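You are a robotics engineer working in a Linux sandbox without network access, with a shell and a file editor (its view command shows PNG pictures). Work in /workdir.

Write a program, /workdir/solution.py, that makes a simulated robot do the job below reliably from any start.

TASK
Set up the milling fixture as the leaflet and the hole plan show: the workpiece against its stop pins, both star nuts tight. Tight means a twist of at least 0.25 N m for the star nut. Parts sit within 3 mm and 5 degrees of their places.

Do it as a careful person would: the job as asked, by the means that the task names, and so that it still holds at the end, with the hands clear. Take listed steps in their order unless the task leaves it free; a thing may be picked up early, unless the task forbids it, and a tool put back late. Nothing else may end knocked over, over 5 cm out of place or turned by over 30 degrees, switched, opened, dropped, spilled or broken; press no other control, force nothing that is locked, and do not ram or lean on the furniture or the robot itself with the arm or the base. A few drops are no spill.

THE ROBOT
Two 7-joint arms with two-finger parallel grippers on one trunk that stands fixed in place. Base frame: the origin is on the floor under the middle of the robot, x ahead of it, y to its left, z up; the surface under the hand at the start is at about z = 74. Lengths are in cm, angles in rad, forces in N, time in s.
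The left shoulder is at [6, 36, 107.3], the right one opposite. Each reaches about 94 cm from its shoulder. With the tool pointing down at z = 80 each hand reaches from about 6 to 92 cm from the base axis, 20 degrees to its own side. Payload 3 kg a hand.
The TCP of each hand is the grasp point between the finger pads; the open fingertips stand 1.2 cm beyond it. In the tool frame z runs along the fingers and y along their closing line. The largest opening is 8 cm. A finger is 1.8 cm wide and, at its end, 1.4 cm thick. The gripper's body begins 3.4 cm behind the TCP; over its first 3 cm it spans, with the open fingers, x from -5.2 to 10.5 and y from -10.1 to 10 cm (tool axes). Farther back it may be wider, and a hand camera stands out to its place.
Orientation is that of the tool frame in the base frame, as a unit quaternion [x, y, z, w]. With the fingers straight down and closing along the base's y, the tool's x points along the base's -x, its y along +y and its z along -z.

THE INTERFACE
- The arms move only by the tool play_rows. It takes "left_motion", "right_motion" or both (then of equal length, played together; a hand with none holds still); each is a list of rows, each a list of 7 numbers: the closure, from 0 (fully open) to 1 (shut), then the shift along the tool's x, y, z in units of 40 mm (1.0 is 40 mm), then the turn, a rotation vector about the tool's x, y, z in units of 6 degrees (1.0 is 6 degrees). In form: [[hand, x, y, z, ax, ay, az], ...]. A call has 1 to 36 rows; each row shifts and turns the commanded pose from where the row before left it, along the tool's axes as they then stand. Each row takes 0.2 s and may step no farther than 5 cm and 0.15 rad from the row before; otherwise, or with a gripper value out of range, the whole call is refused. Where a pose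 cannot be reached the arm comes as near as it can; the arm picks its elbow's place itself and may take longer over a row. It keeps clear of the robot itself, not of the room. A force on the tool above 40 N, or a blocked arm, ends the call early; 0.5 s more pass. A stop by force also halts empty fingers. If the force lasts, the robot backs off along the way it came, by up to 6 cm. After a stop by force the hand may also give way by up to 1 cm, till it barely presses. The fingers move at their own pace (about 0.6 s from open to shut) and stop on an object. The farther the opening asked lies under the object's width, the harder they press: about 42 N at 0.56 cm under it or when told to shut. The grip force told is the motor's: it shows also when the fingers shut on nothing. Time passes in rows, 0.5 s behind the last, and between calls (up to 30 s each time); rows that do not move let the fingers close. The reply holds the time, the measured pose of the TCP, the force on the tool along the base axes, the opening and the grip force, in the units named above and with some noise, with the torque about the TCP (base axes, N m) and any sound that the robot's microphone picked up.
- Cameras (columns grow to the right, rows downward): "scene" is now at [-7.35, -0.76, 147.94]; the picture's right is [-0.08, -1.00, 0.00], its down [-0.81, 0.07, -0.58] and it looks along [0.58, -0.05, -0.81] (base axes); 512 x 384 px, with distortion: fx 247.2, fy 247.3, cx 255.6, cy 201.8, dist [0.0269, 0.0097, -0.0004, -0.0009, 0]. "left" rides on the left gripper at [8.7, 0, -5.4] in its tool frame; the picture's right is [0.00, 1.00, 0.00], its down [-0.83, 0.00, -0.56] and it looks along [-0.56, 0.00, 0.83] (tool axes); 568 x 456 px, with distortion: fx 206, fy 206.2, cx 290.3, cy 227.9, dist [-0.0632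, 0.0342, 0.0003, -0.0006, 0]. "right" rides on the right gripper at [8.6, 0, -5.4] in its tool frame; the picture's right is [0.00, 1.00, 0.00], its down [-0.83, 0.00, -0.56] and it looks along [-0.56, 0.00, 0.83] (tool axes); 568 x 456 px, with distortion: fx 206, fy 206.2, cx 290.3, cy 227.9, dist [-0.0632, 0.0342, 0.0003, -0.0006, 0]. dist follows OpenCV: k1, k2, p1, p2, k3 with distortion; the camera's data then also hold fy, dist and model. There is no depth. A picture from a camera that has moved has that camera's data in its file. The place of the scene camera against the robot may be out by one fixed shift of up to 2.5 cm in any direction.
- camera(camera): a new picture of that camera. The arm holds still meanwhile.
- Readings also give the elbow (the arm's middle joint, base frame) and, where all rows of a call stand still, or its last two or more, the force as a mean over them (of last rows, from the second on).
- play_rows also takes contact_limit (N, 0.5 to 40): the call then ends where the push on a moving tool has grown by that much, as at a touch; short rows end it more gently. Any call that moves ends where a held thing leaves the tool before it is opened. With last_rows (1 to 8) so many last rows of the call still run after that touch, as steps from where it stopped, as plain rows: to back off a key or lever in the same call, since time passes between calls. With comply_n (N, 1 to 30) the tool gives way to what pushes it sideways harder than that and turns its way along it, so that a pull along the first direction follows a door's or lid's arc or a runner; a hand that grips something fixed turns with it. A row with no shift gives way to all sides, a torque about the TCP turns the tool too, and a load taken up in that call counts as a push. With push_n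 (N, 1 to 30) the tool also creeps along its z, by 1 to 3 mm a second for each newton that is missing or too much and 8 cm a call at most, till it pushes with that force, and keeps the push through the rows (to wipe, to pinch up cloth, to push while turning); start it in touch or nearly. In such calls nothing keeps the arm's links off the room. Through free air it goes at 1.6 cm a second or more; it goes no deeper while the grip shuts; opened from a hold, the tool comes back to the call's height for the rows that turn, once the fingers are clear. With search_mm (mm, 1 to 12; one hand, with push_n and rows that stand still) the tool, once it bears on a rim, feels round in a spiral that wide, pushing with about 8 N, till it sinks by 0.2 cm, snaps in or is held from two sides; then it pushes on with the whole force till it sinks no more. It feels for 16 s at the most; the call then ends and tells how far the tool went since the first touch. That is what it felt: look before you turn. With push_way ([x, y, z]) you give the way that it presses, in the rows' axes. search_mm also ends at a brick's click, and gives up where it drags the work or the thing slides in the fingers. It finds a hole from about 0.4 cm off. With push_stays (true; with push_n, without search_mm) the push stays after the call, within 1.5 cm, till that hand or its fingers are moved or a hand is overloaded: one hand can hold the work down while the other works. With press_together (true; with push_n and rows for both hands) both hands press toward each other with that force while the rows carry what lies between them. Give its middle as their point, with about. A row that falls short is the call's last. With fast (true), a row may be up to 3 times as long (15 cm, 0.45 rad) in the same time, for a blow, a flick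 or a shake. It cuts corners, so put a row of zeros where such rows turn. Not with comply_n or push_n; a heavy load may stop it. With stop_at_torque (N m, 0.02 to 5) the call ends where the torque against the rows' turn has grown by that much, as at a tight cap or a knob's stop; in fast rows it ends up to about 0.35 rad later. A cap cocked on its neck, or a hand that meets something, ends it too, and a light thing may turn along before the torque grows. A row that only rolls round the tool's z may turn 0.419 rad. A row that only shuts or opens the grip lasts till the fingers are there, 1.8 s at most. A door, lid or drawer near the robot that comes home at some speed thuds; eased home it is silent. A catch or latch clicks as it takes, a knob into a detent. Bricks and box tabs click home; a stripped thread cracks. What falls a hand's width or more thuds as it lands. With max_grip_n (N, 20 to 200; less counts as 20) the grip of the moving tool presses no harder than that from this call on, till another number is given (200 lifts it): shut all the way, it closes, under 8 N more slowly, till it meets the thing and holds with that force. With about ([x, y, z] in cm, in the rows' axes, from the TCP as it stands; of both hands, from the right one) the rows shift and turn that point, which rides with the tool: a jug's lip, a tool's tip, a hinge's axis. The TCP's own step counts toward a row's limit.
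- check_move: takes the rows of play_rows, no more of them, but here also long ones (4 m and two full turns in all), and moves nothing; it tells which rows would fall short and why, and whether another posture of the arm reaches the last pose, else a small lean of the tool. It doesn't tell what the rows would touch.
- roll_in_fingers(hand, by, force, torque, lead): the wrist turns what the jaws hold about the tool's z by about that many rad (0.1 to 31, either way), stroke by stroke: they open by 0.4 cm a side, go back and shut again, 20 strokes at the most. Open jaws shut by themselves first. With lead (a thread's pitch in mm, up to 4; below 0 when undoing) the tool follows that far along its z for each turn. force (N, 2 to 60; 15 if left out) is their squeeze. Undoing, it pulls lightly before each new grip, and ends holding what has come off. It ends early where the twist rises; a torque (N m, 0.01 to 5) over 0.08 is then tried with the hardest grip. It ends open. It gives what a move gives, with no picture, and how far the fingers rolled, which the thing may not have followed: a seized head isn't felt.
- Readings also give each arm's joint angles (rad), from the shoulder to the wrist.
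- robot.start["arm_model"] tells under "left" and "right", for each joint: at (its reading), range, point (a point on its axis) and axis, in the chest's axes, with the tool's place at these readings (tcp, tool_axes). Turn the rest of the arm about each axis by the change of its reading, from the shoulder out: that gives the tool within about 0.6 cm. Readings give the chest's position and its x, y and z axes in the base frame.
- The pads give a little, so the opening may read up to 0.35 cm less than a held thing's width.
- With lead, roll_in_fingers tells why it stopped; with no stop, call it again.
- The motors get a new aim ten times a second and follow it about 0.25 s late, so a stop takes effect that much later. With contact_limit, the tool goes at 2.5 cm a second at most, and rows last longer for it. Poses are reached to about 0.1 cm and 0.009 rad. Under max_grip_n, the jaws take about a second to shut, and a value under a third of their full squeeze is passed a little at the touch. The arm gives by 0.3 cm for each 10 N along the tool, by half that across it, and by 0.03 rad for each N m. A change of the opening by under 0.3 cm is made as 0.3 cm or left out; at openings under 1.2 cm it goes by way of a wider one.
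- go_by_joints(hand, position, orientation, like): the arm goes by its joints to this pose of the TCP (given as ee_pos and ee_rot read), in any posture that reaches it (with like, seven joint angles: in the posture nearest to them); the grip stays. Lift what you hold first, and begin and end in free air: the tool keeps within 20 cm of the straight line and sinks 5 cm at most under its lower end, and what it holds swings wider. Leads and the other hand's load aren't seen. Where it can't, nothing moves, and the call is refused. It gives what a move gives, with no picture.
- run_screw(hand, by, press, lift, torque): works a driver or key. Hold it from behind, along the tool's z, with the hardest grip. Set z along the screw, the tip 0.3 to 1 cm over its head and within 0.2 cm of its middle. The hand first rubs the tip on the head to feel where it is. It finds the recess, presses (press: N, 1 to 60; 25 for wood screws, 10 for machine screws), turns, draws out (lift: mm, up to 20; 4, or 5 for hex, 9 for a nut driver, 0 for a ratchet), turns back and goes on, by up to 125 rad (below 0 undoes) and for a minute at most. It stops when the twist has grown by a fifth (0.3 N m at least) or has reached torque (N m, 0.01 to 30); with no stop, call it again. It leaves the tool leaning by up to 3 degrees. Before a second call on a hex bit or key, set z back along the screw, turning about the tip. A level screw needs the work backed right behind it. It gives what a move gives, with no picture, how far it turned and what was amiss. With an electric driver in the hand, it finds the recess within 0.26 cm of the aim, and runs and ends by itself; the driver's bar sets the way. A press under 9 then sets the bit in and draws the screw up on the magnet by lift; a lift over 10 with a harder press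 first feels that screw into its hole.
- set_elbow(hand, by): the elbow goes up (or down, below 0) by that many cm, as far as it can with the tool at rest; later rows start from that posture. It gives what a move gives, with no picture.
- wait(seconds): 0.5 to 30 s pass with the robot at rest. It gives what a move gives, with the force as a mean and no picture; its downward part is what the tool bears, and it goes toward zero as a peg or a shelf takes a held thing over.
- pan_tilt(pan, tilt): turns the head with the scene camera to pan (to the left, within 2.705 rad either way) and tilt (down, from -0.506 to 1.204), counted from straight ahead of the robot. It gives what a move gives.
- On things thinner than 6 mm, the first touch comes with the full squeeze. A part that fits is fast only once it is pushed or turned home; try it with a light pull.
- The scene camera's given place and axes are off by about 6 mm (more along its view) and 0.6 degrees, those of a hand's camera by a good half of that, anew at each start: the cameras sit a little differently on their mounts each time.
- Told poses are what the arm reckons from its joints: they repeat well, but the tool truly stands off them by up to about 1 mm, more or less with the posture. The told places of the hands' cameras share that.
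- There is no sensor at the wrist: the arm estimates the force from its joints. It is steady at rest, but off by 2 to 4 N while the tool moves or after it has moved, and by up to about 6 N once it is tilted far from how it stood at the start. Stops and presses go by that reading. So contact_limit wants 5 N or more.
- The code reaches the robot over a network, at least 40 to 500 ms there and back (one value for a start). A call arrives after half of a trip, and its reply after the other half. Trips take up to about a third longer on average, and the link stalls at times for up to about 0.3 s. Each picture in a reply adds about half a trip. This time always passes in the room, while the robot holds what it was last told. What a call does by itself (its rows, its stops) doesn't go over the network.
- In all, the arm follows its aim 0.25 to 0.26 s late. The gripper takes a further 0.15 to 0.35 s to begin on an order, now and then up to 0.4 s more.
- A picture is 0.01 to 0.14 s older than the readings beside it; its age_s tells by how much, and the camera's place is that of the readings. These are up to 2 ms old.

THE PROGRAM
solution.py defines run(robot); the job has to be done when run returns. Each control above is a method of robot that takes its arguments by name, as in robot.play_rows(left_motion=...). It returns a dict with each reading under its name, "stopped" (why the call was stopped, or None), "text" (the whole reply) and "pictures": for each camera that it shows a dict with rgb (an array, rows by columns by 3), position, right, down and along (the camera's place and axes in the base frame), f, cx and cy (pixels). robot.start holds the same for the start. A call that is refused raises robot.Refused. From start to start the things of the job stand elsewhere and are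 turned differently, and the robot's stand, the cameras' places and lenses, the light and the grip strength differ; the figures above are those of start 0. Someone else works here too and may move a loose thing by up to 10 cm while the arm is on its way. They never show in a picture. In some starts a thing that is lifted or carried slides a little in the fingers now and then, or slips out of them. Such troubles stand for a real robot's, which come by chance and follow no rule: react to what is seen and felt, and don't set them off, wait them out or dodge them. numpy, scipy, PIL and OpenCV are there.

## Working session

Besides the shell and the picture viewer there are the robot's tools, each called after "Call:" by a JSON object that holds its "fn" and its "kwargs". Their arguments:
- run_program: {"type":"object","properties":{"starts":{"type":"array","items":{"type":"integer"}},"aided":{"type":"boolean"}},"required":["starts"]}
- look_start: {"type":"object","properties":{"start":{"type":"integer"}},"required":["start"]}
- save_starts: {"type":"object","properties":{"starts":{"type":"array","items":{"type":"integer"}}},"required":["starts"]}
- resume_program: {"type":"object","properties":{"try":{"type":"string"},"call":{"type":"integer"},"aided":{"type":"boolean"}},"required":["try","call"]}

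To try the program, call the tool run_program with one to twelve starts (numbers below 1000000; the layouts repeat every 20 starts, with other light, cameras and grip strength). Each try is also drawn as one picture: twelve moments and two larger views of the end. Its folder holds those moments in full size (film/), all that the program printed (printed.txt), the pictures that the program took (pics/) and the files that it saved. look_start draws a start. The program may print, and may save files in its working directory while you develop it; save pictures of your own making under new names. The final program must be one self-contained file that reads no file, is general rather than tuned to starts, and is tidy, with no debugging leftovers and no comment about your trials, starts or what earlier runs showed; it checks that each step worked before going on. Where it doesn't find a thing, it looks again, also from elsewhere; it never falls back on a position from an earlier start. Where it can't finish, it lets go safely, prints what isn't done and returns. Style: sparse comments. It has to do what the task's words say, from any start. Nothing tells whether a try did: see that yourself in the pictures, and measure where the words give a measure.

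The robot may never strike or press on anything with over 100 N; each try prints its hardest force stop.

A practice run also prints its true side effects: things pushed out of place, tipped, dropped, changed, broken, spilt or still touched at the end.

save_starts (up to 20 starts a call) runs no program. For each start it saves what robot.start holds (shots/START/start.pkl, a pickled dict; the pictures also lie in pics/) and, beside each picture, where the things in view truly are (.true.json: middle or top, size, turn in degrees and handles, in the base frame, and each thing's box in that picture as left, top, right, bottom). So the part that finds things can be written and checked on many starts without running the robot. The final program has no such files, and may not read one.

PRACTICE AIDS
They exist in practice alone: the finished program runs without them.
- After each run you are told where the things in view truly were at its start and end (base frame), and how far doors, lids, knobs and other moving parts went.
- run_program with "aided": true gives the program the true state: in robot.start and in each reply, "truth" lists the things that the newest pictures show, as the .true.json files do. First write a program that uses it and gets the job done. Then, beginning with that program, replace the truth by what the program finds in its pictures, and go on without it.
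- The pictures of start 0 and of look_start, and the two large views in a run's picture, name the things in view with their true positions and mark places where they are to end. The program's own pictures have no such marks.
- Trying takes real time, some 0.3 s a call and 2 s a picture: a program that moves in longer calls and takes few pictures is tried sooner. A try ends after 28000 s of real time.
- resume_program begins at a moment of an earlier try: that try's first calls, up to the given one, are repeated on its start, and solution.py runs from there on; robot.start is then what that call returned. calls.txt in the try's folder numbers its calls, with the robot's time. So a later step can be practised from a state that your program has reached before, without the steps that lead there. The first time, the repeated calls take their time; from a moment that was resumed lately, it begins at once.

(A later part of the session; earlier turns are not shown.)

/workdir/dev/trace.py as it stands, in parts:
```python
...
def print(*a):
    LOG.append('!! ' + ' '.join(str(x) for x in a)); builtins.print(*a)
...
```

```bash
cd /workdir && cat src/e_arm.py src/f_plan.py
```

```text
FOLDED = 22.0  # least distance from shoulder to wrist at which the elbow stays up
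SIGHT = ry(-0.98)  # tool axes, turned so that z runs from the camera to the fingers


class Link:
    """The robot with its latest readings."""

    def __init__(self, robot):
        self.robot, self.last = robot, robot.start

    def call(self, name, **arguments):
        try:
            self.last = getattr(self.robot, name)(**arguments)
        except self.robot.Refused as refusal:
            raise Trouble(f"{name} was refused: {refusal}") from None
        return self.last


class Arm:
    """One arm: its readings, its commanded pose, its moves and what it holds."""

    def __init__(self, link, side):
        self.link, self.side = link, side
        self.sign = 1 if side == "left" else -1
        model = link.robot.start["arm_model"][side]
        self.shoulder = np.array(link.last["chest position"]) + model["point"][0]
        self.roll_range = model["range"][6]
        self.mount, self.bias, self.wood = np.zeros(6), np.zeros(3), np.zeros(3)
        self.closure, self.parked = 0.0, False
        self.held = self.held_width = self.held_look = None
        self.resync()

    def read(self, name):
        return self.link.last[f"{self.side}_{name}"]

    @property
    def p(self):
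        return self.read("ee_pos") + self.bias

    @property
    def R(self):
        return Rotation.from_quat(self.read("ee_rot")).as_matrix()

    def resync(self):
        self.aim_p, self.aim_R = self.p, self.R

    def posture(self, p, R):
        """Shoulder to wrist distance, wrist bend and wrist roll of the elbow-up posture."""
        z = R[:, 2]
        out = p - 20.7 * z - self.shoulder
        n = ahead = unit(np.cross(np.cross(z, out * [1, 1, 0]), z))
        for _ in range(4):
            wrist = out - 8.8 * n
            d = norm(wrist)
            e = wrist / d
            drop = math.acos(np.clip((d * d + 39.28 ** 2 - 32.66 ** 2) / (2 * d * 39.28), -1, 1)) + 0.21
            fore = e * math.cos(drop) - unit(UP - e * e[2]) * math.sin(drop)
            n = unit(fore - z * (fore @ z) + ahead * max(0.3 - fore @ ahead, 0))
        roll = self.sign * math.atan2(-n @ R[:, 1], -n @ R[:, 0])
        middle = sum(self.roll_range) / 2
        return d, math.atan2(fore @ n, fore @ z), middle + wrap(roll - middle)

    def slack(self, p, R):
        """How comfortably a pose is reached; below zero it is not."""
        d, bend, roll = self.posture(p, R)
        across = min(self.sign * p[1] + 34, norm((p - self.shoulder * [1, -1, 1])[:2]) - 27) / 10
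        return min((70.3 - d) / 10, (d - FOLDED) / 4, across, bend + 0.35, roll - self.roll_range[0] - 0.2, self.roll_range[1] - roll - 0.2)

    def nearest(self, p, R):
        """The place, drawn towards the shoulder until it is in easy reach."""
        p = np.array(p, float)
        for _ in range(40):
            if self.posture(p, R)[0] > 67:
                p += unit((self.shoulder - p) * [1, 1, 0])
        return p

    def eased(self, p, R):
        """The orientation, leaned as far as it takes to keep the wrist off the shoulder."""
        axis = unit(np.cross(UP, p - self.shoulder))
        for _ in range(6):
            lack = FOLDED - 0.1 - self.posture(p, R)[0]
            if lack < 0.02:
                break
            R = rot(axis * lack / 20) @ R
        return R

    def path(self, stops, step=4.0, start=None):
        """Poses on the straight ways through these stops, turning the way round that the wrist allows."""
        poses, p0, R0, roll = [], self.aim_p if start is None else start, self.aim_R, self.read("joint angles")[6]
        for p1, R1 in stops:
            tip = swing(R0[:, 2], R1[:, 2])
            twist = heading(R0.T @ rot(tip).T @ R1)

            def leg(turn, n):
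                return [(p0 + (p1 - p0) * s, rot(tip * s) @ R0 @ rz(turn * s)) for s in np.arange(1, n + 1) / n]

            rolls = np.unwrap([self.posture(*pose)[2] for pose in [(p0, R0)] + leg(twist, 5)])
            roll += rolls[-1] - rolls[0]
            laps = round((sum(self.roll_range) / 2 - roll) / (2 * math.pi)) if abs(twist) > 0.25 else 0
            twist, roll = twist - self.sign * laps * 2 * math.pi, roll + laps * 2 * math.pi
            if norm(p1 - p0) > 0.005 or math.hypot(twist, norm(tip)) > 0.0005:
                poses += leg(twist, math.ceil(max(norm(p1 - p0) / step, math.hypot(twist, norm(tip)) / 0.135)))
                p0, R0 = poses[-1]
        return [(p, self.eased(p, R)) for p, R in poses]

    def in_rows(self, poses):
        """These poses with more put between them wherever a row would be too long."""
        steps, p0, R0 = [], self.aim_p, self.aim_R
        for p1, R1 in poses:
            turn = rotvec(R0.T @ R1)
            n = max(math.ceil(max(norm(p1 - p0) / 4.5, norm(turn) / 0.14)), 1)
            steps += [(p0 + (p1 - p0) * s, R0 @ rot(turn * s)) for s in np.arange(1, n + 1) / n]
            p0, R0 = p1, R1
        return steps

    def play(self, poses, **options):
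        """Runs the commanded pose through these poses; False if the move was stopped or fell short."""
        self.parked, poses = False, self.in_rows(poses)
        for i in range(0, len(poses), 36):
            rows, start = [], self.aim_p
            for p, R in poses[i:i + 36]:
                shift, turn = (p - self.aim_p) @ self.aim_R / 4, rotvec(self.aim_R.T @ R) / math.radians(6)
                rows.append([float(v) for v in (self.closure, *shift, *turn)])
                self.aim_p, self.aim_R = p, R
            reply = self.link.call("play_rows", **{self.side + "_motion": rows}, **options)
            short = any("out of reach" in key for key in reply)
            if short or set(options) - {"contact_limit"}:
                self.resync()
            elif reply["stopped"]:
                way = unit(self.aim_p - start)
                self.aim_p = self.aim_p + way * ((self.p - self.aim_p) @ way)
                if norm(self.aim_p - self.p) > 0.25 or norm(rotvec(self.aim_R.T @ self.R)) > 0.02:
                    self.resync()
            elif not options:
                self.aim_p = self.aim_p + 0.3 * (self.p - self.aim_p)
                self.aim_R = self.aim_R @ rot(0.3 * rotvec(self.aim_R.T @ self.R))
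            self.check_hold()
            if short or reply["stopped"]:
                return False
        return True

    def check_hold(self):
        if self.held and self.read("width") < 0.5 * self.held_width:
            name, self.held = self.held.shape.name, None
            raise Trouble(f"the {name} slipped out")

    def follow(self, poses):
        if not self.play(poses) and norm(self.p - poses[-1][0]) > 1.0:
            raise Stuck(f"the {self.side} arm did not get through")

    def move(self, *stops):
        self.follow(self.path(stops))

    def twisted(self, limit):
        angles = self.read("joint angles")
        return abs(angles[2]) > limit or abs(angles[4]) > 2.0

    def swing_to(self, p):
        """Goes by the joints to the plain elbow-up posture at this place; False if there is no way."""
        like = [-self.sign * math.atan2(*(p - self.shoulder)[1::-1]), -0.3, 0.0, 2.6, 0.0, 0.8, self.posture(p, DOWN)[2]]
        try:
            self.link.call("go_by_joints", hand=self.side, position=(p - self.bias).tolist(), orientation=[0.0, 1.0, 0.0, 0.0], like=like)
        except Trouble:
            return False
        self.resync()
        self.check_hold()
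        return True

    def shift(self, by):
        self.move((self.aim_p + by, self.aim_R))

    def feel(self, p, R=None, limit=7.0, step=0.4):
        """A slow move that ends at a touch; True if it touched."""
        return not self.play(self.path([(p, self.aim_R if R is None else R)], step), contact_limit=limit)

    def approach(self, p, R, spare=0.1):
        """A slow move through air that should be free but for its last bit; one touch may be a false alarm."""
        for _ in range(2):
            if not self.feel(p, R) or norm(self.p - p) < spare:
                return
        raise Trouble("the hand met something on its way")

    def trim(self, p, tolerance=0.05):
        """Works off the joints' friction error in free air."""
        for _ in range(3):
            error = p - self.p
            if not tolerance < norm(error * [1, 1, 0.5]) < 0.6 or self.feel(self.aim_p + 0.7 * error):
                return

    def stay(self, rows=1, **options):
        return self.play([(self.aim_p, self.aim_R)] * rows, **options)

    def set_gap(self, width):
        self.closure = float(np.clip(1 - width / 8, 0, 1))

    def open_to(self, width):
        self.held = None
        self.set_gap(width)
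        self.stay()

    def look(self):
        picture = self.link.robot.camera(camera=self.side)["pictures"][self.side]
        view = View({**picture, "position": picture["position"] + self.bias}, self.mount)
        view.wood = self.wood
        view.mask_hand(self.p, self.R, self.read("width"))
        return view

    def shut_on(self, part, width):
        """Grips a part and notes how it sits and looks in the fingers."""
        self.open_to(0.0)
        if abs(self.read("width") - width) > 0.45:
            raise Trouble(f"the fingers missed the {part.shape.name}")
        held = part.within(self.p, self.R)
        across = held.R[:, 1] * np.sign(held.R[1, 1]) if part.shape in (CLAMP, WORK) else unit(SIDE - held.R[:, 2] * held.R[1, 2])
        square = rot(swing(across, SIDE)) if across[1] > 0.95 else np.eye(3)
        held = held.moved(turn=square)
        self.held, self.held_width = held.moved(-SIDE * (held.cloud[:, 1].min() + held.cloud[:, 1].max()) / 2), self.read("width")
        self.held_look = self.seen_held(self.look(), self.held)

    def seen_held(self, view, guess):
        seen = guess.out_of(self.p, self.R).fit([view], GRIPPED, self.R @ SIGHT)
        result = seen.within(self.p, self.R)
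        result.sharp = seen.sharp
        return result

    def follow_slide(self, view):
        """Corrects the held part's place if it has slid in the fingers; True if it has."""
        before = self.held_look
        still = before.out_of(self.p, self.R).judge([view])[0]
        now = max((self.seen_held(view, before.moved(SIGHT[:, 0] * s)) for s in (0.0, -0.3, 0.3, -0.6, 0.6, 0.9)), key=lambda q: q.sharp)
        slide, turn = (now.centre - before.centre) * [1, 0, 1], rotvec(now.R @ before.R.T)[1]
        if now.sharp < max(0.7 * before.sharp, 1.3 * still) or abs(slide @ SIGHT[:, 0]) < 0.1:
            return False
        self.held, self.held_look = self.held.moved(slide, ry(turn)), now
        return True


ROOMY = 0.15
FINGERS, BODY = slice(3), slice(3, None)
PLACE, PASS, SHIFT = range(3)


def hand_blocks(gap):
    """Low and high corners of the gripper's blocks in the tool frame, for its half with y above zero."""
    w = gap / 2
    return np.array([
        [(-0.9, w, -0.6), (0.9, w + 1.5, TIP)],
        [(-1.0, w, -1.4), (1.0, w + 2.1, -0.6)],
        [(-1.1, w, -3.4), (1.1, w + 2.7, -1.4)],
        [(-1.8, 0, -10), (1.8, 10.1, -3.4)],
        [(-5.2, 0, -10), (0, 1.9, -4.3)],
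        [(0, 0, -10), (10.5, 2.5, -4.7)],
        [(-5.5, 0, -25), (5.5, 5.5, -8.5)]])


def hand_points(gap, blocks=slice(None)):
    cube = np.array(list(itertools.product(np.linspace(0, 1, 5), repeat=3)))
    half = np.vstack([low + cube * (high - low) for low, high in hand_blocks(gap)[blocks]])
    return np.vstack([half, half * [1, -1, 1]])


def clearance(p, R, gap, points, table):
    """Distance from the gripper to the nearest point; what the fingertips stay above does not count for them."""
    points = points[norm(points - p - 4 * UP) < 17]
    q = (points - p) @ R
    q[:, 1] = np.abs(q[:, 1])
    nearest = 3.0
    for i, (low, high) in enumerate(hand_blocks(gap)):
        bottom = p[2] + (corners(low, high) @ (R[2] * [1, np.sign(-R[2, 1]), 1])).min()
        near = q[points[:, 2] > bottom - 0.08] if i == 0 else q
        distances = norm(np.maximum(np.maximum(low - near, near - high), 0))
        nearest = min(nearest, distances.min(initial=3.0), bottom - table + (3.0 if i == 0 and bottom > table + 0.04 else 0))
    return nearest


class Grip:
    """A way to hold a shape: its pose in the tool frame, the width between the pads, a cost and what it is good for."""

    def __init__(self, shape, p, R, width, cost, use=PLACE):
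        self.held = Part(shape, np.zeros(3), np.eye(3)).within(np.array(p, float), R)
        self.width, self.cost, self.use = width, cost, use


def upright_grips(shape):
    low = max(shape.grip_low + (0.17 if shape is WASHER else 0.25), shape.grip_high - 1.7) + 0.1 * (shape is WORK)
    heights = [(low, 0.0)] + [(low + 0.7, 0.1)] * (shape.grip_high - low > 1.6)
    leans = (0.0, 0.25, -0.2, 0.45, 0.62) if shape in PINS else (0.0, 0.2, -0.15, 0.38)
    sides = [(0.0, shape.width, 0.0)] + [(math.pi, shape.width, 0.0)] * (shape is CLAMP) + [(shape.flat, 2 * shape.radius, 0.5)] * (shape is NUT)
    return [Grip(shape, (0, 0, z + TIP * math.cos(lean) + 0.9 * abs(math.sin(lean))), tool_frame(yaw, lean), width, cost + more + abs(lean))
            for yaw, width, more in sides for z, cost in heights for lean in leans]


def fallen_grips(shape):
    """Grips on a part that has fallen over: by the stem to pass it on, by the head or the ends just to shift it."""
    if shape not in PINS + (NUT,):
        return []
    stem, side = np.ptp(shape.prisms[0][0][:, 1]), rz(shape.flat)
    grips = [Grip(shape, (0, 0, shape.grip_low - 0.25 - TIP), np.eye(3), stem, 0.0, PASS)]
    for way, lean, deep in itertools.product((-1, 1), (0.0, 0.3, -0.27), (min(shape.radius - 0.2, 0.8), 0.35)):
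        R, x, cost = ry(way * (LYING + lean)) @ DOWN, way * (TIP - deep), abs(lean) - 0.5 * deep
        z = shape.grip_low - 0.3 - (corners((-0.9, 0, -0.5), (0.9, 0, TIP)) @ R[2]).max()
        grips.append(Grip(shape, side @ (x, 0, z), side @ R, stem, cost + 0.1 * (way > 0), PASS))
        if shape in PINS:
            grips += [Grip(shape, (x, 0, shape.centre[2] + TIP * math.sin(lean)), R, shape.width, cost, SHIFT)]
            ends = ry(way * LYING) @ DOWN @ rz(math.pi / 2)
            grips += [Grip(shape, ends @ (aside, 0, deep - TIP) + UP * shape.height / 2, ends, shape.height, cost + 0.2 + abs(aside), SHIFT)
                      for aside in (0.0, -0.45, 0.45) if not lean]
    return grips


def presses(part):
    """Poses of the part in the frame of a shut hand whose fingertips rest on it."""
    top = np.array([*part.centre[:2], part.cloud[:, 2].max()])
    return [part.within(top + rz(yaw) @ [0.8 * np.sign(lean), 0, TIP * math.cos(lean) + 0.9 * abs(math.sin(lean))], tool_frame(yaw, lean))
            for yaw in np.arange(0, 2 * math.pi, math.pi / 8) for lean in (0.2, 0.4, -0.25)]


def tool_for(part, held):
    """The tool's pose that has a held part where this part is."""
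    R = part.R @ held.R.T
    return part.p - R @ held.p, R


def spins(part, period):
    """The part in all turns about its own axis that come to the same."""
    R = part.R if period else rz(math.atan2(part.R[1, 2], part.R[0, 2]) if part.tilt > 0.03 else 0.0) @ ry(part.tilt)
    period = period or math.pi / 12
    return [Part(part.shape, part.p, R @ rz(a), part.floor) for a in np.arange(0, 2 * math.pi - 0.01, period)]


def best_pose(arm, parts, held, width, points, table):
    """Of these turns of a part, the one where the hand has most room: its merit, the part and the room."""
    best = (-1.0, None, 0.0)
    points = points[norm(points - parts[0].centre) < 22]
    for part in parts:
        p, R = tool_for(part, held)
        if R[2, 2] > -0.8 or abs(R[2, 1]) > 0.3:
            continue
        slack = min(arm.slack(p, R), arm.slack(p + 3 * UP, R))
        if slack > 0:
            room = clearance(p, R, width + 0.7, points, table)
            strain = 0.4 * max(0.5 - slack, 0) + 0.008 * max(5 - arm.sign * p[1], 0) + 0.02 * norm(rotvec(arm.R.T @ R)) + 0.5 * abs(R[2, 1])
            merit = (min(room, 0.9) + 0.05 * room) * (1 - strain)
            best = max(best, (merit, part, room), key=lambda q: q[0])
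    return best


def meeting(giver, taker, grip, place):
    """The giver's pose, and the turn of its part, for passing the part at this place with both hands leaning alike."""
    options = []
    for part in spins(giver.held, giver.held.shape.period):
        p, R = tool_for(part, grip.held)
        fingers, body = (clearance(p, R, grip.width + 1.6, hand_points(giver.held_width, blocks), -100.0) for blocks in (FINGERS, BODY))
        lean = math.acos(np.clip(R[2, 2], -1, 1)) / 2
        pointing = np.array([0, -giver.sign * math.sin(lean), -math.cos(lean)])
        for twist in np.arange(0, 2 * math.pi, math.pi / 12):
            frame = rot(swing(-UP, pointing)) @ tool_frame(twist)
            origin = place - frame @ part.centre
            slack = min(giver.slack(origin, frame), taker.slack(origin + frame @ p, frame @ R), 0.5)
            facing = (frame @ R)[:, 2] @ (pointing * [1, -1, 1])
            options.append((min(body, 2.0) + 2 * min(fingers, 0.2) + 3 * slack + 10 * facing, origin, frame, part))
    return max(options, key=lambda q: q[0])[1:]
```

```bash
cd /workdir && cat src/a_geom.py; cat dev/ed.py dev/raw.py dev/t33.py dev/t36.py dev/trace.py; ls runs | tail -5
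```

```text
"""Sets up the milling fixture: each hand's camera is calibrated on the grid plate, the parts are found by fitting
their outlines to the pictures, and each one is put in by feel and checked by sight before the next is taken."""
import contextlib
import copy
import itertools
import math

import cv2
import numpy as np
from scipy import ndimage
from scipy.optimize import least_squares
from scipy.sparse import csgraph
from scipy.spatial import cKDTree
from scipy.spatial.transform import Rotation

DOWN = np.diag([-1.0, 1.0, -1.0])
SIDE, UP = np.eye(3)[1:]
TIP = 1.2

TABLE = 74.0
PITCH = 3.0
HOLE_R = 0.52
PLATE_HALF = np.array([15.0, 9.0])
PLATE_THICK = 2.2
STAND_THICK = 2.0
SHANK = 1.5
STUDS = ("C2", "C8")
STUD_TOP = 6.0
GRID = np.array([[(c - 4) * PITCH, (r - 2) * PITCH, 0.0] for r in range(5) for c in range(9)])


class Trouble(Exception):
    """A step went wrong and has to be taken up again."""


class Stuck(Trouble):
    """An arm did not reach the end of its way."""


def rot(v):
    return cv2.Rodrigues(np.array(v, float))[0]


def rotvec(R):
    return Rotation.from_matrix(R).as_rotvec()


def rz(a):
    return rot([0, 0, a])


def ry(a):
    return rot([0, a, 0])


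def norm(v):
    return np.linalg.norm(v, axis=-1)


def unit(v):
    return v / np.maximum(norm(v), 1e-9)[..., None]


def wrap(a, period=2 * math.pi):
    return (a + period / 2) % period - period / 2


def swing(a, b):
    """Rotation vector of the shortest turn from direction a to direction b."""
    axis = np.cross(a, b)
    return unit(axis) * math.atan2(norm(axis), a @ b)


def heading(R):
    return math.atan2(R[1, 0], R[0, 0])


def tool_frame(yaw, lean=0.0):
    """Fingers down; a positive lean lifts the camera's side."""
    return rz(yaw) @ ry(lean) @ DOWN


def sample(img, uv):
    """Bilinear samples of a picture at points of any shape."""
    flat = np.asarray(uv, np.float32).reshape(-1, 2)
    grid = np.vstack([flat, np.zeros((256 - len(flat) % 256, 2), np.float32)]).reshape(-1, 256, 2)
    out = cv2.remap(img, grid, None, cv2.INTER_LINEAR, borderMode=cv2.BORDER_REPLICATE)
    return out.reshape(-1, *img.shape[2:])[:len(flat)].reshape(uv.shape[:-1] + img.shape[2:])


def lattice(low, high, step, z=0.0):
    x, y = np.meshgrid(np.arange(low[0], high[0], step), np.arange(low[1], high[1], step), indexing="ij")
    return np.stack([x, y, np.full_like(x, z)], -1)


def patches(mask):
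    """The few largest connected patches of a mask, the largest first."""
    labels = ndimage.label(ndimage.binary_opening(np.pad(mask, 2, "edge"), iterations=2)[2:-2, 2:-2])[0]
    return [labels == k + 1 for k in np.argsort(-np.bincount(labels.ravel())[1:])[:4]]


def corners(low, high):
    return np.array([[x, y, z] for x in (low[0], high[0]) for y in (low[1], high[1]) for z in (low[2], high[2])])
def sub(path, old, new, count=1):
    s=open(path).read(); assert old in s, (path, old); open(path,'w').write(s.replace(old,new,count))
def between(path, a, b, new):
    s=open(path).read(); i=s.index(a); j=s.index(b,i) if b else len(s); open(path,'w').write(s[:i]+new+s[j:])
A,B,C,S,D,E,F,G=['/workdir/src/'+n+'.py' for n in 'a_geom b_view c_parts c_search d_bench e_arm f_plan g_job'.split()]
# rebuild views of an untraced run: calibrate as the program did
exec(open('/workdir/dev/t28.py').read().split("if __name__")[0])
def raw_views(run):
    d='/workdir/runs/'+run
    cams=[float(l.split()[1]) for l in open(d+'/calls.txt') if 'camera' in l]
    fs=[f for f in sorted(glob.glob(d+'/pics/*.json'),key=lambda f:int(os.path.basename(f).split('_')[0])) if not os.path.basename(f).startswith('000')]
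    def mk(k,mount=np.zeros(6),bias=0,wood=0):
        j=json.load(open(fs[k])); j['rgb']=np.array(Image.open(fs[k][:-5]+'.png').convert('RGB')); j['position']=np.array(j['position'])+bias
        v=View(j,mount); v.wood=wood+np.zeros(3); v.n=k; v.t=cams[k]; v.side=side(k)
        C=np.array([[0,-0.83,-0.56],[1,0,0],[0,-0.56,0.83]]); C=Rotation.from_matrix(C).as_matrix()
        R=v.told_R@C.T; v.tool=(v.told_p-R@[8.65,0,-5.4],R); v.mask_hand(*v.tool,8.0)
        return v
    side=lambda k:'left' if 'left' in fs[k] else 'right'
    first=next(k for k in range(len(fs)) if side(k)=='left'); cal={}
    for s,ks in (('right',range(first-9,first)),('left',range(first,first+9))):
        vs=[mk(k) for k in ks]; m,c,y=calibrate(vs,76.2); cal[s]=[m,c,y,wood_tone(vs,c,y),list(ks)]
    mid=(cal['left'][1]+cal['right'][1])/2
    get=lambda k:mk(k,cal[side(k)][0],mid-cal[side(k)][1],cal[side(k)][3])
    b=Bench(mid,cal['left'][2]); V0=[get(k) for s in cal for k in cal[s][4]]; b.map_room(V0)
    return b,V0,(lambda t0,t1:[get(k) for k,t in enumerate(cams) if t0<=t<=t1])
# replay the first survey of runs, compare with truth
exec(open('/workdir/dev/t28.py').read().split("if __name__")[0])
for run in sys.argv[1:]:
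    V,S=run_views(run); u=S['updates'][0]; b=bench_of(u); vs=[V[i] for i in u['views']]
    T={}
    for v in vs:
        for t in v.shot['truth'] or []:
            if t['name'] in KIND: T[(t['name'],)+tuple(np.round(np.array(t['centre'])/1.5))]=t
    t0=time.process_time()
    b.update(vs,{SH[k]:n for k,n in u['wanted'].items()},u['low'],u['high'])
    bad=[f(q) for q in b.loose if q.tilt>0.1 or min([norm(q.p+q.R[:,2]*q.shape.height/2-t['centre']) for t in T.values() if KIND[t['name']] is q.shape]+[9])>0.6]
    print(run,len(b.loose),len(T),'cpu',round(time.process_time()-t0),'min score',round(min(q.score for q in b.loose),2),bad,flush=True)
    del V
# replay astray updates; print the astray parts found and the truth
exec(open('/workdir/dev/t28.py').read().split("if __name__")[0])
run=sys.argv[1]; V,S=run_views(run)
for n in eval(sys.argv[2]+','):
    u=S['updates'][n]
    if not u['astray']: continue
    b=bench_of(u); vs=[V[i] for i in u['views']]; sh=SH[u['astray']]
    T={tuple(t['centre']) for v in vs for t in v.shot['truth'] or [] if KIND.get(t['name']) is sh}
    t0=time.process_time()
    if len(sys.argv)>3:
        b0=bench_of(S["updates"][0]); b.top,b.walls=b0.top,b0.walls
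        if len(vs)>8: b.map_room(vs)
    b.update(vs,{SH[k]:c for k,c in u['wanted'].items()},u['low'],u['high'],sh)
    print(n,len(vs),sh.name,[f(q) for q in b.loose if q.shape is sh],'truth',sorted(T),'cpu',round(time.process_time()-t0),flush=True)


import builtins, pickle, traceback, time as _t
PARK = {}; LOG = []; SHOTS = []; JOB = []
def print(*a):
    LOG.append('!! ' + ' '.join(str(x) for x in a)); builtins.print(*a)
def log(*a):
    t = JOB[0].link.last['time'] if JOB else 0
    LOG.append(f'{t:6.1f} ' + ' '.join(fmt(x) for x in a))
def fmt(x):
    if isinstance(x, Part): return f'<{x.shape.name} {fmt(x.p)} t{math.degrees(x.tilt):.0f} h{math.degrees(heading(x.R)):.0f} s{x.score:.2f} e{x.sharp:.2f}{"r" * x.resting}>'
    if isinstance(x, Shape): return x.name
    if isinstance(x, Arm): return x.side
    if isinstance(x, Grip): return f'grip({fmt(x.held.p)} c{x.cost:.2f} u{x.use})'
    if isinstance(x, View): return f'#{getattr(x, "n", "")}'
    if isinstance(x, np.ndarray):
        if x.shape == (3, 3): return f'R(y{math.degrees(heading(x @ DOWN)):.0f} l{math.degrees(math.acos(np.clip(-x[2, 2], -1, 1))):.0f})'
        return '[' + ' '.join(f'{v:.2f}' for v in x.ravel()[:10]) + ']'
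    if isinstance(x, (float, np.floating)): return f'{x:.2f}'
    if isinstance(x, (list, tuple)): return '(' + ' '.join(fmt(v) for v in x) + ')'
    if isinstance(x, dict): return '{' + ' '.join(f'{getattr(k, "name", k)}:{fmt(v)}' for k, v in x.items()) + '}'
    return str(x)
def traced(cls, name, before=False, after=None):
    f = getattr(cls, name)
    def g(self, *a, **k):
        if before: log('>', name, *a)
        r = f(self, *a, **k)
        x = after(self, r, a) if after else None
        if x: log(' ', name, *x)
        return r
    setattr(cls, name, g)
_init = Job.__init__
TRUTH = [None]
class Proxy:
    def __init__(s, r): s.r = r
    def __getattr__(s, n): return getattr(s.r, n)
    def camera(s, **k):
        r = s.r.camera(**k); TRUTH[0] = r.get('truth'); return r
def __init(self, robot): _init(self, Proxy(robot)); JOB.append(self)
Job.__init__ = __init
_look = Arm.look
def __look(self):
    v = _look(self); v.n = len(SHOTS)
    SHOTS.append(dict(side=self.side, mount=self.mount, bias=self.bias, wood=self.wood, p=self.p, R=self.R, width=self.read('width'), told=v.told_p, time=self.link.last['time'], truth=TRUTH[0]))
    return v
Arm.look = __look
_call = Link.call
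NCALL = [0]
def __call(self, name, **k):
    r = _call(self, name, **k); side = k.get('hand') or ('left' if 'left_motion' in k else 'right')
    extra = [f'{a[:70]}:{str(b)[:90]}' for a, b in r.items() if a not in self.robot.start and 'joints allow' not in a and 'mean' not in a and 'stopped in row' not in a and 'stops so far' not in a and a != 'truth']
    if r['stopped'] or extra or name != 'play_rows' or 'push_n' in k:
        log('    ', name, side, {a: b for a, b in k.items() if 'motion' not in a and a != 'hand'}, r[side + '_ee_pos'], r[side + '_wrist_force'], 'w', r[side + '_width'], (r['stopped'] or '')[:60], *extra)
    return r
Link.call = __call
for n in ('install', 'pick', 'hand_over', 'set_down', 'hunt', 'survey', 'run_down', 'drag'): traced(Job, n, True)
traced(Job, 'lower', True, lambda s, r, a: [a[0].held.out_of(a[0].p, a[0].R), a[0].R, 'q', a[0].read('joint angles')])
traced(Job, 'at_goal', False, lambda s, r, a: [r, a[0], a[0].centre - a[1].centre] if norm(a[0].centre - a[1].centre) < 3 else [])
traced(Job, 'park', False, lambda s, r, a: [a[0], a[0].read('joint angles')] if a[0].read('joint angles') != PARK.get(a[0]) and not PARK.update({a[0]: a[0].read('joint angles')}) and abs(a[0].read('joint angles')[2]) > 0.7 else [])
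traced(Arm, 'swing_to', True)
traced(Bench, 'follow_plate', False, lambda s, r, a: [s.middle, heading(s.R)])
traced(Job, 'get_bearings', False, lambda s, r, a: [s.bench.middle] + [[x.mount, x.bias, x.wood] for x in s.arms])
traced(Bench, 'track', False, lambda s, r, a: [a[1], r])
traced(Bench, 'drift', False, lambda s, r, a: [a[0], r])
traced(Bench, 'update', False, lambda s, r, a: [a[0], a[4:5]] + ['\n          ' + fmt(q) for q in s.loose])
traced(Arm, 'shut_on', False, lambda s, r, a: [s.R, s.held_width, s.held, s.held_look])
UPD = []
_upd = Bench.update
def __upd(self, views, wanted, low, high, astray=None, known=()):
    pk = lambda L: [(q.shape.name, q.p, q.R, q.floor, q.score, q.sharp, q.resting) for q in L]
    UPD.append(dict(views=[v.n for v in views], wanted={k.name: n for k, n in wanted.items()}, low=low, high=high, astray=astray and astray.name, loose=pk(self.loose), placed=pk(self.placed), blocks=list(self.blocks), top=np.packbits(self.top), walls=self.walls, middle=self.middle, R=self.R))
    t = _t.process_time(); _upd(self, views, wanted, low, high, astray, known); UPD[-1].update(after=pk(self.loose), cpu=_t.process_time() - t)
Bench.update = __upd
_seen = Arm.follow_slide
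def __seen(self, view):
    h, b = self.held, self.held_look; n = self.seen_held(view, b); r = _seen(self, view)
    log('  slide', view, n.centre - b.centre, math.degrees(rotvec(n.R @ b.R.T)[1]), n.sharp, *(['SLID', self.held.centre - h.centre, math.degrees(rotvec(self.held.R @ h.R.T)[1]), self.held_look.sharp] if self.held is not h else []))
    return r
Arm.follow_slide = __seen
_survey = Job.survey; NS = [0]
def __survey(self, shape):
    NS[0] += 1
    if NS[0] > 5: raise SystemError('too many surveys')
    return _survey(self, shape)
Job.survey = __survey
_work = Job.work
def __work(self):
    try: _work(self)
    except Exception: LOG.append(traceback.format_exc()); raise
Job.work = __work
_run = run
def run(robot):
    try: _run(robot)
    except Exception: LOG.append(traceback.format_exc()); builtins.print(traceback.format_exc()[-600:])
    finally:
        log('END cpu', _t.process_time())
        open('log.txt', 'w').write('\n'.join(LOG))
        b = JOB[0].bench
        pickle.dump(dict(shots=SHOTS, updates=UPD, middle=b and b.middle, yaw=b and heading(b.R)), open('shots.pkl', 'wb'))
031_start219
031_start221
031_start223
031_start228
031_start234
```

```bash
cd /workdir && cat dev/t28.py; cat runs/031_start234/printed.txt | head -40; cat runs/031_start219/printed.txt | head -40; ls dev; cat dev/drop2.py
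```

```text
exec(open('/workdir/dev/load.py').read())
SH={s.name:s for s in PINS+(WASHER,NUT,CLAMP,WORK)}
def bench_of(u):
    b=Bench(u['middle'],heading(u['R'])); b.blocks=u['blocks']; b.walls=u['walls']; b.top=np.unpackbits(u['top'])[:b.top.size].reshape(b.top.shape).astype(bool)
    def un(L):
        o=[]
        for n,p,R,fl,sc,sh,re in L:
            q=Part(SH[n],p,R,fl); q.score,q.sharp,q.resting=sc,sh,re; o.append(q)
        return o
    b.loose,b.placed=un(u['loose']),un(u['placed']); return b
def f(q): return f'<{q.shape.name} {q.centre} t{math.degrees(q.tilt):.0f} s{q.score:.2f} e{q.sharp:.2f} {"r"*q.resting}>'
if __name__=='__main__':
    V,S=run_views(sys.argv[1]); u=S['updates'][int(sys.argv[2])]; b=bench_of(u); vs=[V[i] for i in u['views']]; sh=SH[u['astray']]
    print(u['views'])
    o=Overhead(vs,np.maximum(u['low'],b.low),np.minimum(u['high'],b.high))
    for t in tilts(sh):
        for g in o.candidates(sh,t,b.table,lambda xy:True,4):
            q=b.settle(g,vs); print(round(t,2),g.centre,f(q),[round(float(q.judge([v])[1]),2) for v in vs])
the stop pin slipped out; trying again
the stop pin is not where it was; trying again
the fingers missed the stop pin; trying again
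the fingers missed the stop pin; trying again
the fingers missed the stop pin; trying again
the fingers missed the stop pin; trying again
the fingers missed the stop pin; trying again
the strap clamp slipped out; trying again
the strap clamp slipped out; trying again
the strap clamp is not where it was; trying again
the fingers missed the datum ball; trying again
the datum ball slipped out; trying again
the stop pin slipped out; trying again
the stop pin slipped out; trying again
the fingers missed the stop pin; trying again
the stop pin is not where it was; trying again
the fingers missed the stop pin; trying again
the fingers missed the stop pin; trying again
the strap clamp slipped out; trying again
the strap clamp slipped out; trying again
the star nut has slid in the fingers; trying again
the datum ball is not where it was; trying again
at.py
base.py
calib.py
cam.py
drop.py
drop2.py
e1.py
e2.py
e3.py
e4.py
e5.py
e6.py
e7.py
ed.py
ends.py
final_v1.py
goals.py
held.py
load.py
o1.py
o2.py
p1.py
p2.py
probe.py
raw.py
rep.py
show.py
slides.py
stop_after.py
sv.py
t1.py
t10.py
t11.py
t12.py
t13.py
t14.py
t15.py
t16.py
t17.py
t18.py
t19.py
t2.py
t20.py
t21.py
t22.py
t23.py
t24.py
t25.py
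t26.py
t27.py
t28.py
t29.py
t3.py
t30.py
t31.py
t32.py
t33.py
t34.py
t35.py
t36.py
t37.py
t38.py
t4.py
t8.py
t9.py
trace.py
truth.py

import random as _r
DROP = dict(rows=None, n=0)
_shut = Arm.shut_on
def __shut(self, part, width):
    _shut(self, part, width)
    if not DROP['n']: _r.seed(int(1000 * sum(self.p))); DROP['n'] = 1
    DROP['rows'] = _r.randint(3, 18) if _r.random() < DROP_P and DROP['n'] <= DROP_MAX and part.shape is not WORK else None
Arm.shut_on = __shut
_play = Arm.play
def __play(self, poses, **options):
    if self.held and DROP['rows'] is not None and not options and not JOB[0].other(self).held:
        poses = self.in_rows(poses)
        if len(poses) > DROP['rows'] + 2:
            k, DROP['rows'] = DROP['rows'], None; DROP['n'] += 1
            rows = []
            for i, (p, R) in enumerate(poses[:k + 3]):
                rows.append([1.0 if i < k else 1 - (self.held_width + 0.5) / 8, *((p - self.aim_p) @ self.aim_R / 4), *(rotvec(self.aim_R.T @ R) / math.radians(6))])
                self.aim_p, self.aim_R = p, R
            rows += [[rows[-1][0], 0, 0, 0, 0, 0, 0]] * 3
            self.parked = False
            self.link.call('play_rows', **{self.side + '_motion': [[float(v) for v in r] for r in rows]})
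            print('DROP', self.held.shape.name, fmt(self.held.out_of(self.p, self.R).p))
            self.resync(); name, self.held = self.held.shape.name, None
            raise Trouble(f'the {name} slipped out')
        DROP['rows'] = max(DROP['rows'] - len(poses), 0)
    return _play(self, poses, **options)
Arm.play = __play

DROP_P, DROP_MAX = 0.25, 4
```

```bash
cd /workdir && grep -n "roll_in" runs/031_start214/calls.txt | cut -c1-260; head -5 runs/031_start214/calls.txt | cut -c1-200
```

```text
451:451 797.6 s roll_in_fingers
452:452 799.8 s roll_in_fingers
453:453 802.0 s roll_in_fingers
454:454 804.2 s roll_in_fingers
455:455 806.4 s roll_in_fingers
520:520 985.9 s roll_in_fingers
521:521 1053.7 s roll_in_fingers
522:522 1079.5 s roll_in_fingers
579:579 1241.4 s roll_in_fingers
580:580 1308.0 s roll_in_fingers
581:581 1334.7 s roll_in_fingers
1 3.3 s play_rows
2 5.1 s go_by_joints
3 8.0 s play_rows
4 8.2 s camera
5 11.9 s play_rows
```

```bash
cd /workdir && cat dev/load.py | head -60; cat dev/t37.py; echo ----; cat dev/t38.py; echo ---; cat dev/at.py; grep -n camera runs/031_start234/calls.txt | awk '{printf "%s ", $2}' | cut -c1-1500
```

```text
import pickle,sys,os,glob,time
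src=''.join(open(f).read() for f in sorted(glob.glob('/workdir/src/*.py')))
exec(compile(src,'src','exec'))
np.set_printoptions(precision=2,suppress=True,linewidth=200)
def mk(d,mount,wood=None):
    v=View(d['pic'],mount); h=d['hand']; r=d['read']
    v.tool=(np.array(r[h+'_ee_pos'],float),Rotation.from_quat(r[h+'_ee_rot']).as_matrix()); v.width=r[h+'_width']
    v.mask_hand(*v.tool,v.width)
    if wood is not None: v.wood=wood
    v.tag=d['tag']; v.hand=h; v.truth=d.get('truth')
    return v
def survey(path):
    D=pickle.load(open(path,'rb')); out=[]; cache=path+'.cal'
    C=pickle.load(open(cache,'rb')) if os.path.exists(cache) else {}
    for h in ('right','left'):
        ds=[d for d in D if d['hand']==h and d['tag'] in('cal','survey')]
        if h not in C:
            V=[mk(d,np.zeros(6)) for d in ds]
            m,c,y=calibrate(V[:8],76.2); C[h]=(m,c,y,wood_tone(V,74))
        m,c,y,w=C[h]
        out+=[mk(d,m,w) for d in ds]
    pickle.dump(C,open(cache,'wb'))
    T={}
    for d in D:
        for t in d.get('truth') or []: T[tuple(t['centre'])]=t
    return out,C,list(T.values())
KIND={'rest pad':PAD,'stop pin':STOP,'heel post':HEEL,'tool setter':SETTER,'datum ball':BALL,'thick washer':WASHER,'star nut':NUT,'strap clamp':CLAMP,'aluminium workpiece':WORK}
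def true_part(t):
    sh=KIND[t['name']]; R=rz(math.radians(t['yaw'])); c=np.array(t['centre'],float)
    p=np.array([c[0],c[1],t['foot_top_z'][0]])
    if sh is CLAMP: p=p+R@[-0.3,0,0]
    return Part(sh,p,R)
def crop(v,parts,half=None,size=200):
    c=v.project(parts[0].centre); half=half or (parts[0].shape.radius+1.6)*206/norm(parts[0].centre-v.p)
    k=size/2/half; M=np.array([[k,0,size/2-k*c[0]],[0,k,size/2-k*c[1]]])
    im=cv2.warpAffine((v.rgb-8).astype(np.uint8)[...,::-1],M,(size,size),flags=cv2.INTER_CUBIC)
    for q in parts:
        for uv in q.edges(v)[1]: cv2.circle(im,tuple(((uv*k+M[:,2])*16).astype(int)),14,(255,0,255),-1,cv2.LINE_AA,4)
    return np.ascontiguousarray(im[::-1,::-1])
def sheet(ims,n=8,name='a'):
    ims=list(ims)
    while len(ims)%n: ims.append(ims[0]*0)
    cv2.imwrite(f'/workdir/v/{name}.png',np.vstack([np.hstack(ims[j:j+n]) for j in range(0,len(ims),n)]))
def label(im,t): cv2.putText(im,t,(2,12),0,0.42,(0,255,255)); return im
import json
from PIL import Image
def run_views(run,raw=False):
    S=pickle.load(open(f'/workdir/runs/{run}/shots.pkl','rb')); V=[]
    fs=[f for f in sorted(glob.glob(f'/workdir/runs/{run}/pics/*.json'),key=lambda f:int(os.path.basename(f).split('_')[0])) if not os.path.basename(f).startswith('000') and 'scene' not in f]
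    J=[(f,json.load(open(f))) for f in fs]; k=0
    class L(list):
        def __getitem__(s,i):
            if isinstance(i,slice): return [s[j] for j in range(*i.indices(len(s)))]
            x=list.__getitem__(s,i)
            if isinstance(x,tuple): x=make(*x); s[i]=x
            return x
    def make(n,s,f,j):
        last=[q for q in S['shots'] if q['side']==s['side']][-1]
        if not np.any(s['mount']): s=dict(s,mount=last['mount'],wood=last['wood'],bias=last['bias'],p=s['p']+last['bias'])
        pic=dict(j); pic['rgb']=np.array(Image.open(f[:-5]+'.png').convert('RGB')); pic['position']=np.array(j['position'])+s['bias']
# draw top mask and walls over the overhead picture for some updates
exec(open('/workdir/dev/t28.py').read().split("if __name__")[0])
run=sys.argv[1]; V,S=run_views(run); ims=[]
for n in eval(sys.argv[2]+','):
    u=S['updates'][n]; b=bench_of(u); vs=[V[i] for i in u['views']]
    if len(sys.argv)>3: b.map_room(vs)
    spots=lattice(b.low,b.high,CELL,b.table); tot=np.zeros(spots.shape,np.float32); W=np.zeros(spots.shape[:2]+(1,),np.float32)
    for v in vs:
        uv=v.project(spots); w=(v.sees(uv)*unit(v.p-spots)[...,2]**4)[...,None]; tot+=w*sample(v.rgb,uv); W+=w
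    im=np.clip(tot/(W+1e-3),0,255).astype(np.uint8)[...,::-1].copy()
    edge=b.top^ndimage.binary_erosion(b.top); im[edge]=(0,0,255)
    for p in b.walls[b.walls[:,2]<b.table+.1]: im[b.cells(p)]=(0,255,0)
    ims.append(label(cv2.resize(np.ascontiguousarray(im[::-1,::-1]),None,fx=1.5,fy=1.5),f'u{n}'))
sheet(ims,1)
----
exec(open('/workdir/dev/t28.py').read().split("if __name__")[0])
V,S=run_views(sys.argv[1]); P=np.array(eval(sys.argv[2]),float); ims=[]
for n in eval(sys.argv[3]+','):
    u=S['updates'][n]
    b=bench_of(u); b.top=bench_of(S['updates'][0]).top; vs=[V[i] for i in u['views']]; sh=SH[u['astray']]
    print('update',n,len(vs), [f(q) for q in b.loose if norm(q.centre-P)<5], 'top', b.top[b.cells(P)])
    o=Overhead(vs,np.maximum(u['low'],b.low),np.minimum(u['high'],b.high))
    for t in tilts(sh):
        for k,g in enumerate(o.candidates(sh,t,b.table,lambda xy:b.top[b.cells(xy)],12)):
            if norm(g.centre-P)<2:
                q=b.settle(g,vs); print('  ',k,round(t,2),g.centre,g.R[:,2],f(q),q.R[:,2],[(v.n,round(float(q.judge([v])[1]),2)) for v in q.views])
---
# at.py RUN t0 t1 [crop]: the program's pictures between two times
import sys,glob,os,json,cv2,numpy as np
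d='runs/'+sys.argv[1]; t0,t1=float(sys.argv[2]),float(sys.argv[3])
cams=[l.split() for l in open(d+'/calls.txt') if 'camera' in l]
fs=[f for f in sorted(glob.glob(d+'/pics/*.png'),key=lambda f:int(os.path.basename(f).split('_')[0])) if not os.path.basename(f).startswith('000')]
ims=[]
for c,f in zip(cams,fs):
    if t0<=float(c[1])<=t1:
        im=cv2.imread(f)[::-1,::-1]
        im=cv2.resize(im[70:310,130:430],(256,205)) if len(sys.argv)>4 else cv2.resize(im[60:],(320,223),interpolation=cv2.INTER_AREA)
        cv2.putText(im,f'{c[1]} {os.path.basename(f)[:-4]}',(4,14),0,0.45,(0,255,255),1); ims.append(im)
n=5 if len(sys.argv)>4 else 4
while len(ims)%n: ims.append(ims[0]*0)
cv2.imwrite('v/a.png',np.vstack([np.hstack(ims[i:i+n]) for i in range(0,len(ims),n)]))
5.9 9.1 12.7 15.5 18.9 23.7 26.3 28.8 31.0 33.2 42.6 46.2 49.0 52.4 57.8 60.3 63.1 65.5 67.5 105.5 111.2 113.2 117.4 121.4 137.3 148.6 155.8 158.6 165.0 167.2 178.8 192.8 199.6 201.4 207.0 211.0 224.2 229.0 234.6 236.4 241.5 245.5 254.7 262.8 268.1 270.8 288.6 292.1 294.9 298.4 315.2 321.1 322.8 327.2 333.4 341.8 353.1 357.2 360.4 376.2 390.6 396.6 402.6 406.2 409.0 412.4 421.1 426.7 437.5 441.1 443.9 447.4 456.4 462.1 473.1 476.7 479.5 482.9 503.3 506.9 509.7 513.1 521.5 528.5 539.4 543.0 545.8 549.2 558.2 564.3 575.1 578.7 581.5 584.9 593.7 602.6 613.6 617.2 620.0 623.4 644.0 647.6 650.4 653.8 664.7 671.5 673.3 679.2 700.8 706.4 708.4 712.8 715.0 723.5 726.8 733.2 735.7 740.7 744.8 766.8 772.1 778.7 780.7 784.9 788.9 800.7 804.6 811.2 813.0 819.6 823.5 834.8 838.5 844.1 846.4 854.4 858.0 860.8 864.2 877.5 882.9 885.2 891.5 893.8 912.5 933.0 936.6 939.4 942.8 970.4 974.0 976.8 980.1 990.9 996.4 998.9 1011.1 1014.7 1017.5 1020.9 1032.2 1037.8 1048.9 1052.5 1055.2 1058.6 1069.5 1075.5 1077.8 1082.6 1085.0 1100.8 1104.3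 1109.7 1111.7 1117.9 1120.1 1128.8 1132.6 1138.0 1140.3 1144.7 1146.9 1157.1 1160.2 1165.3 1167.6 1173.3 1175.7 1346.0 1350.8 1356.4 1358.7 1364.3 1366.7 1525.3 1530.0 1537.0 1539.2 1545.0 1548.5 1556.9 1567.4 1573.8 1583.4 1587.0 1589.8 1593.2 1600.0 1606.4 1608.2 1613.4 1632.2 1638.6 1640.4 1651.5 1655.2 1658.0 1661.4 1668.2 1671.8 1674.6 1678.0 1687.9 1690.1 1692.3 1694.5 1696.6 1699.0 1701.1 1703.3 1705.5 1708.3 1718.6 1721.4 1723.4 1725.5 1727.7 1729.9 1732
```

```bash
cd /workdir && python3 dev/at.py 031_start234 340 680 && cp v/a.png v/a234.png && python3 dev/at.py 031_start219 400 700 && cp v/a.png v/a219.png; python3 -c "
import cv2
for n in ('a234','a219'): print(cv2.imread('v/%s.png'%n).shape)"
```

```text
(3122, 1280, 3)
(2007, 1280, 3)
```

```bash
cd /workdir && python3 dev/at.py 031_start234 395 490 && cp v/a.png v/a234.png && python3 dev/at.py 031_start219 500 640 && cp v/a.png v/a219.png; python3 -c "
import cv2
for n in ('a234','a219'): print(cv2.imread('v/%s.png'%n).shape)"
```

```text
(1115, 1280, 3)
(892, 1280, 3)
```

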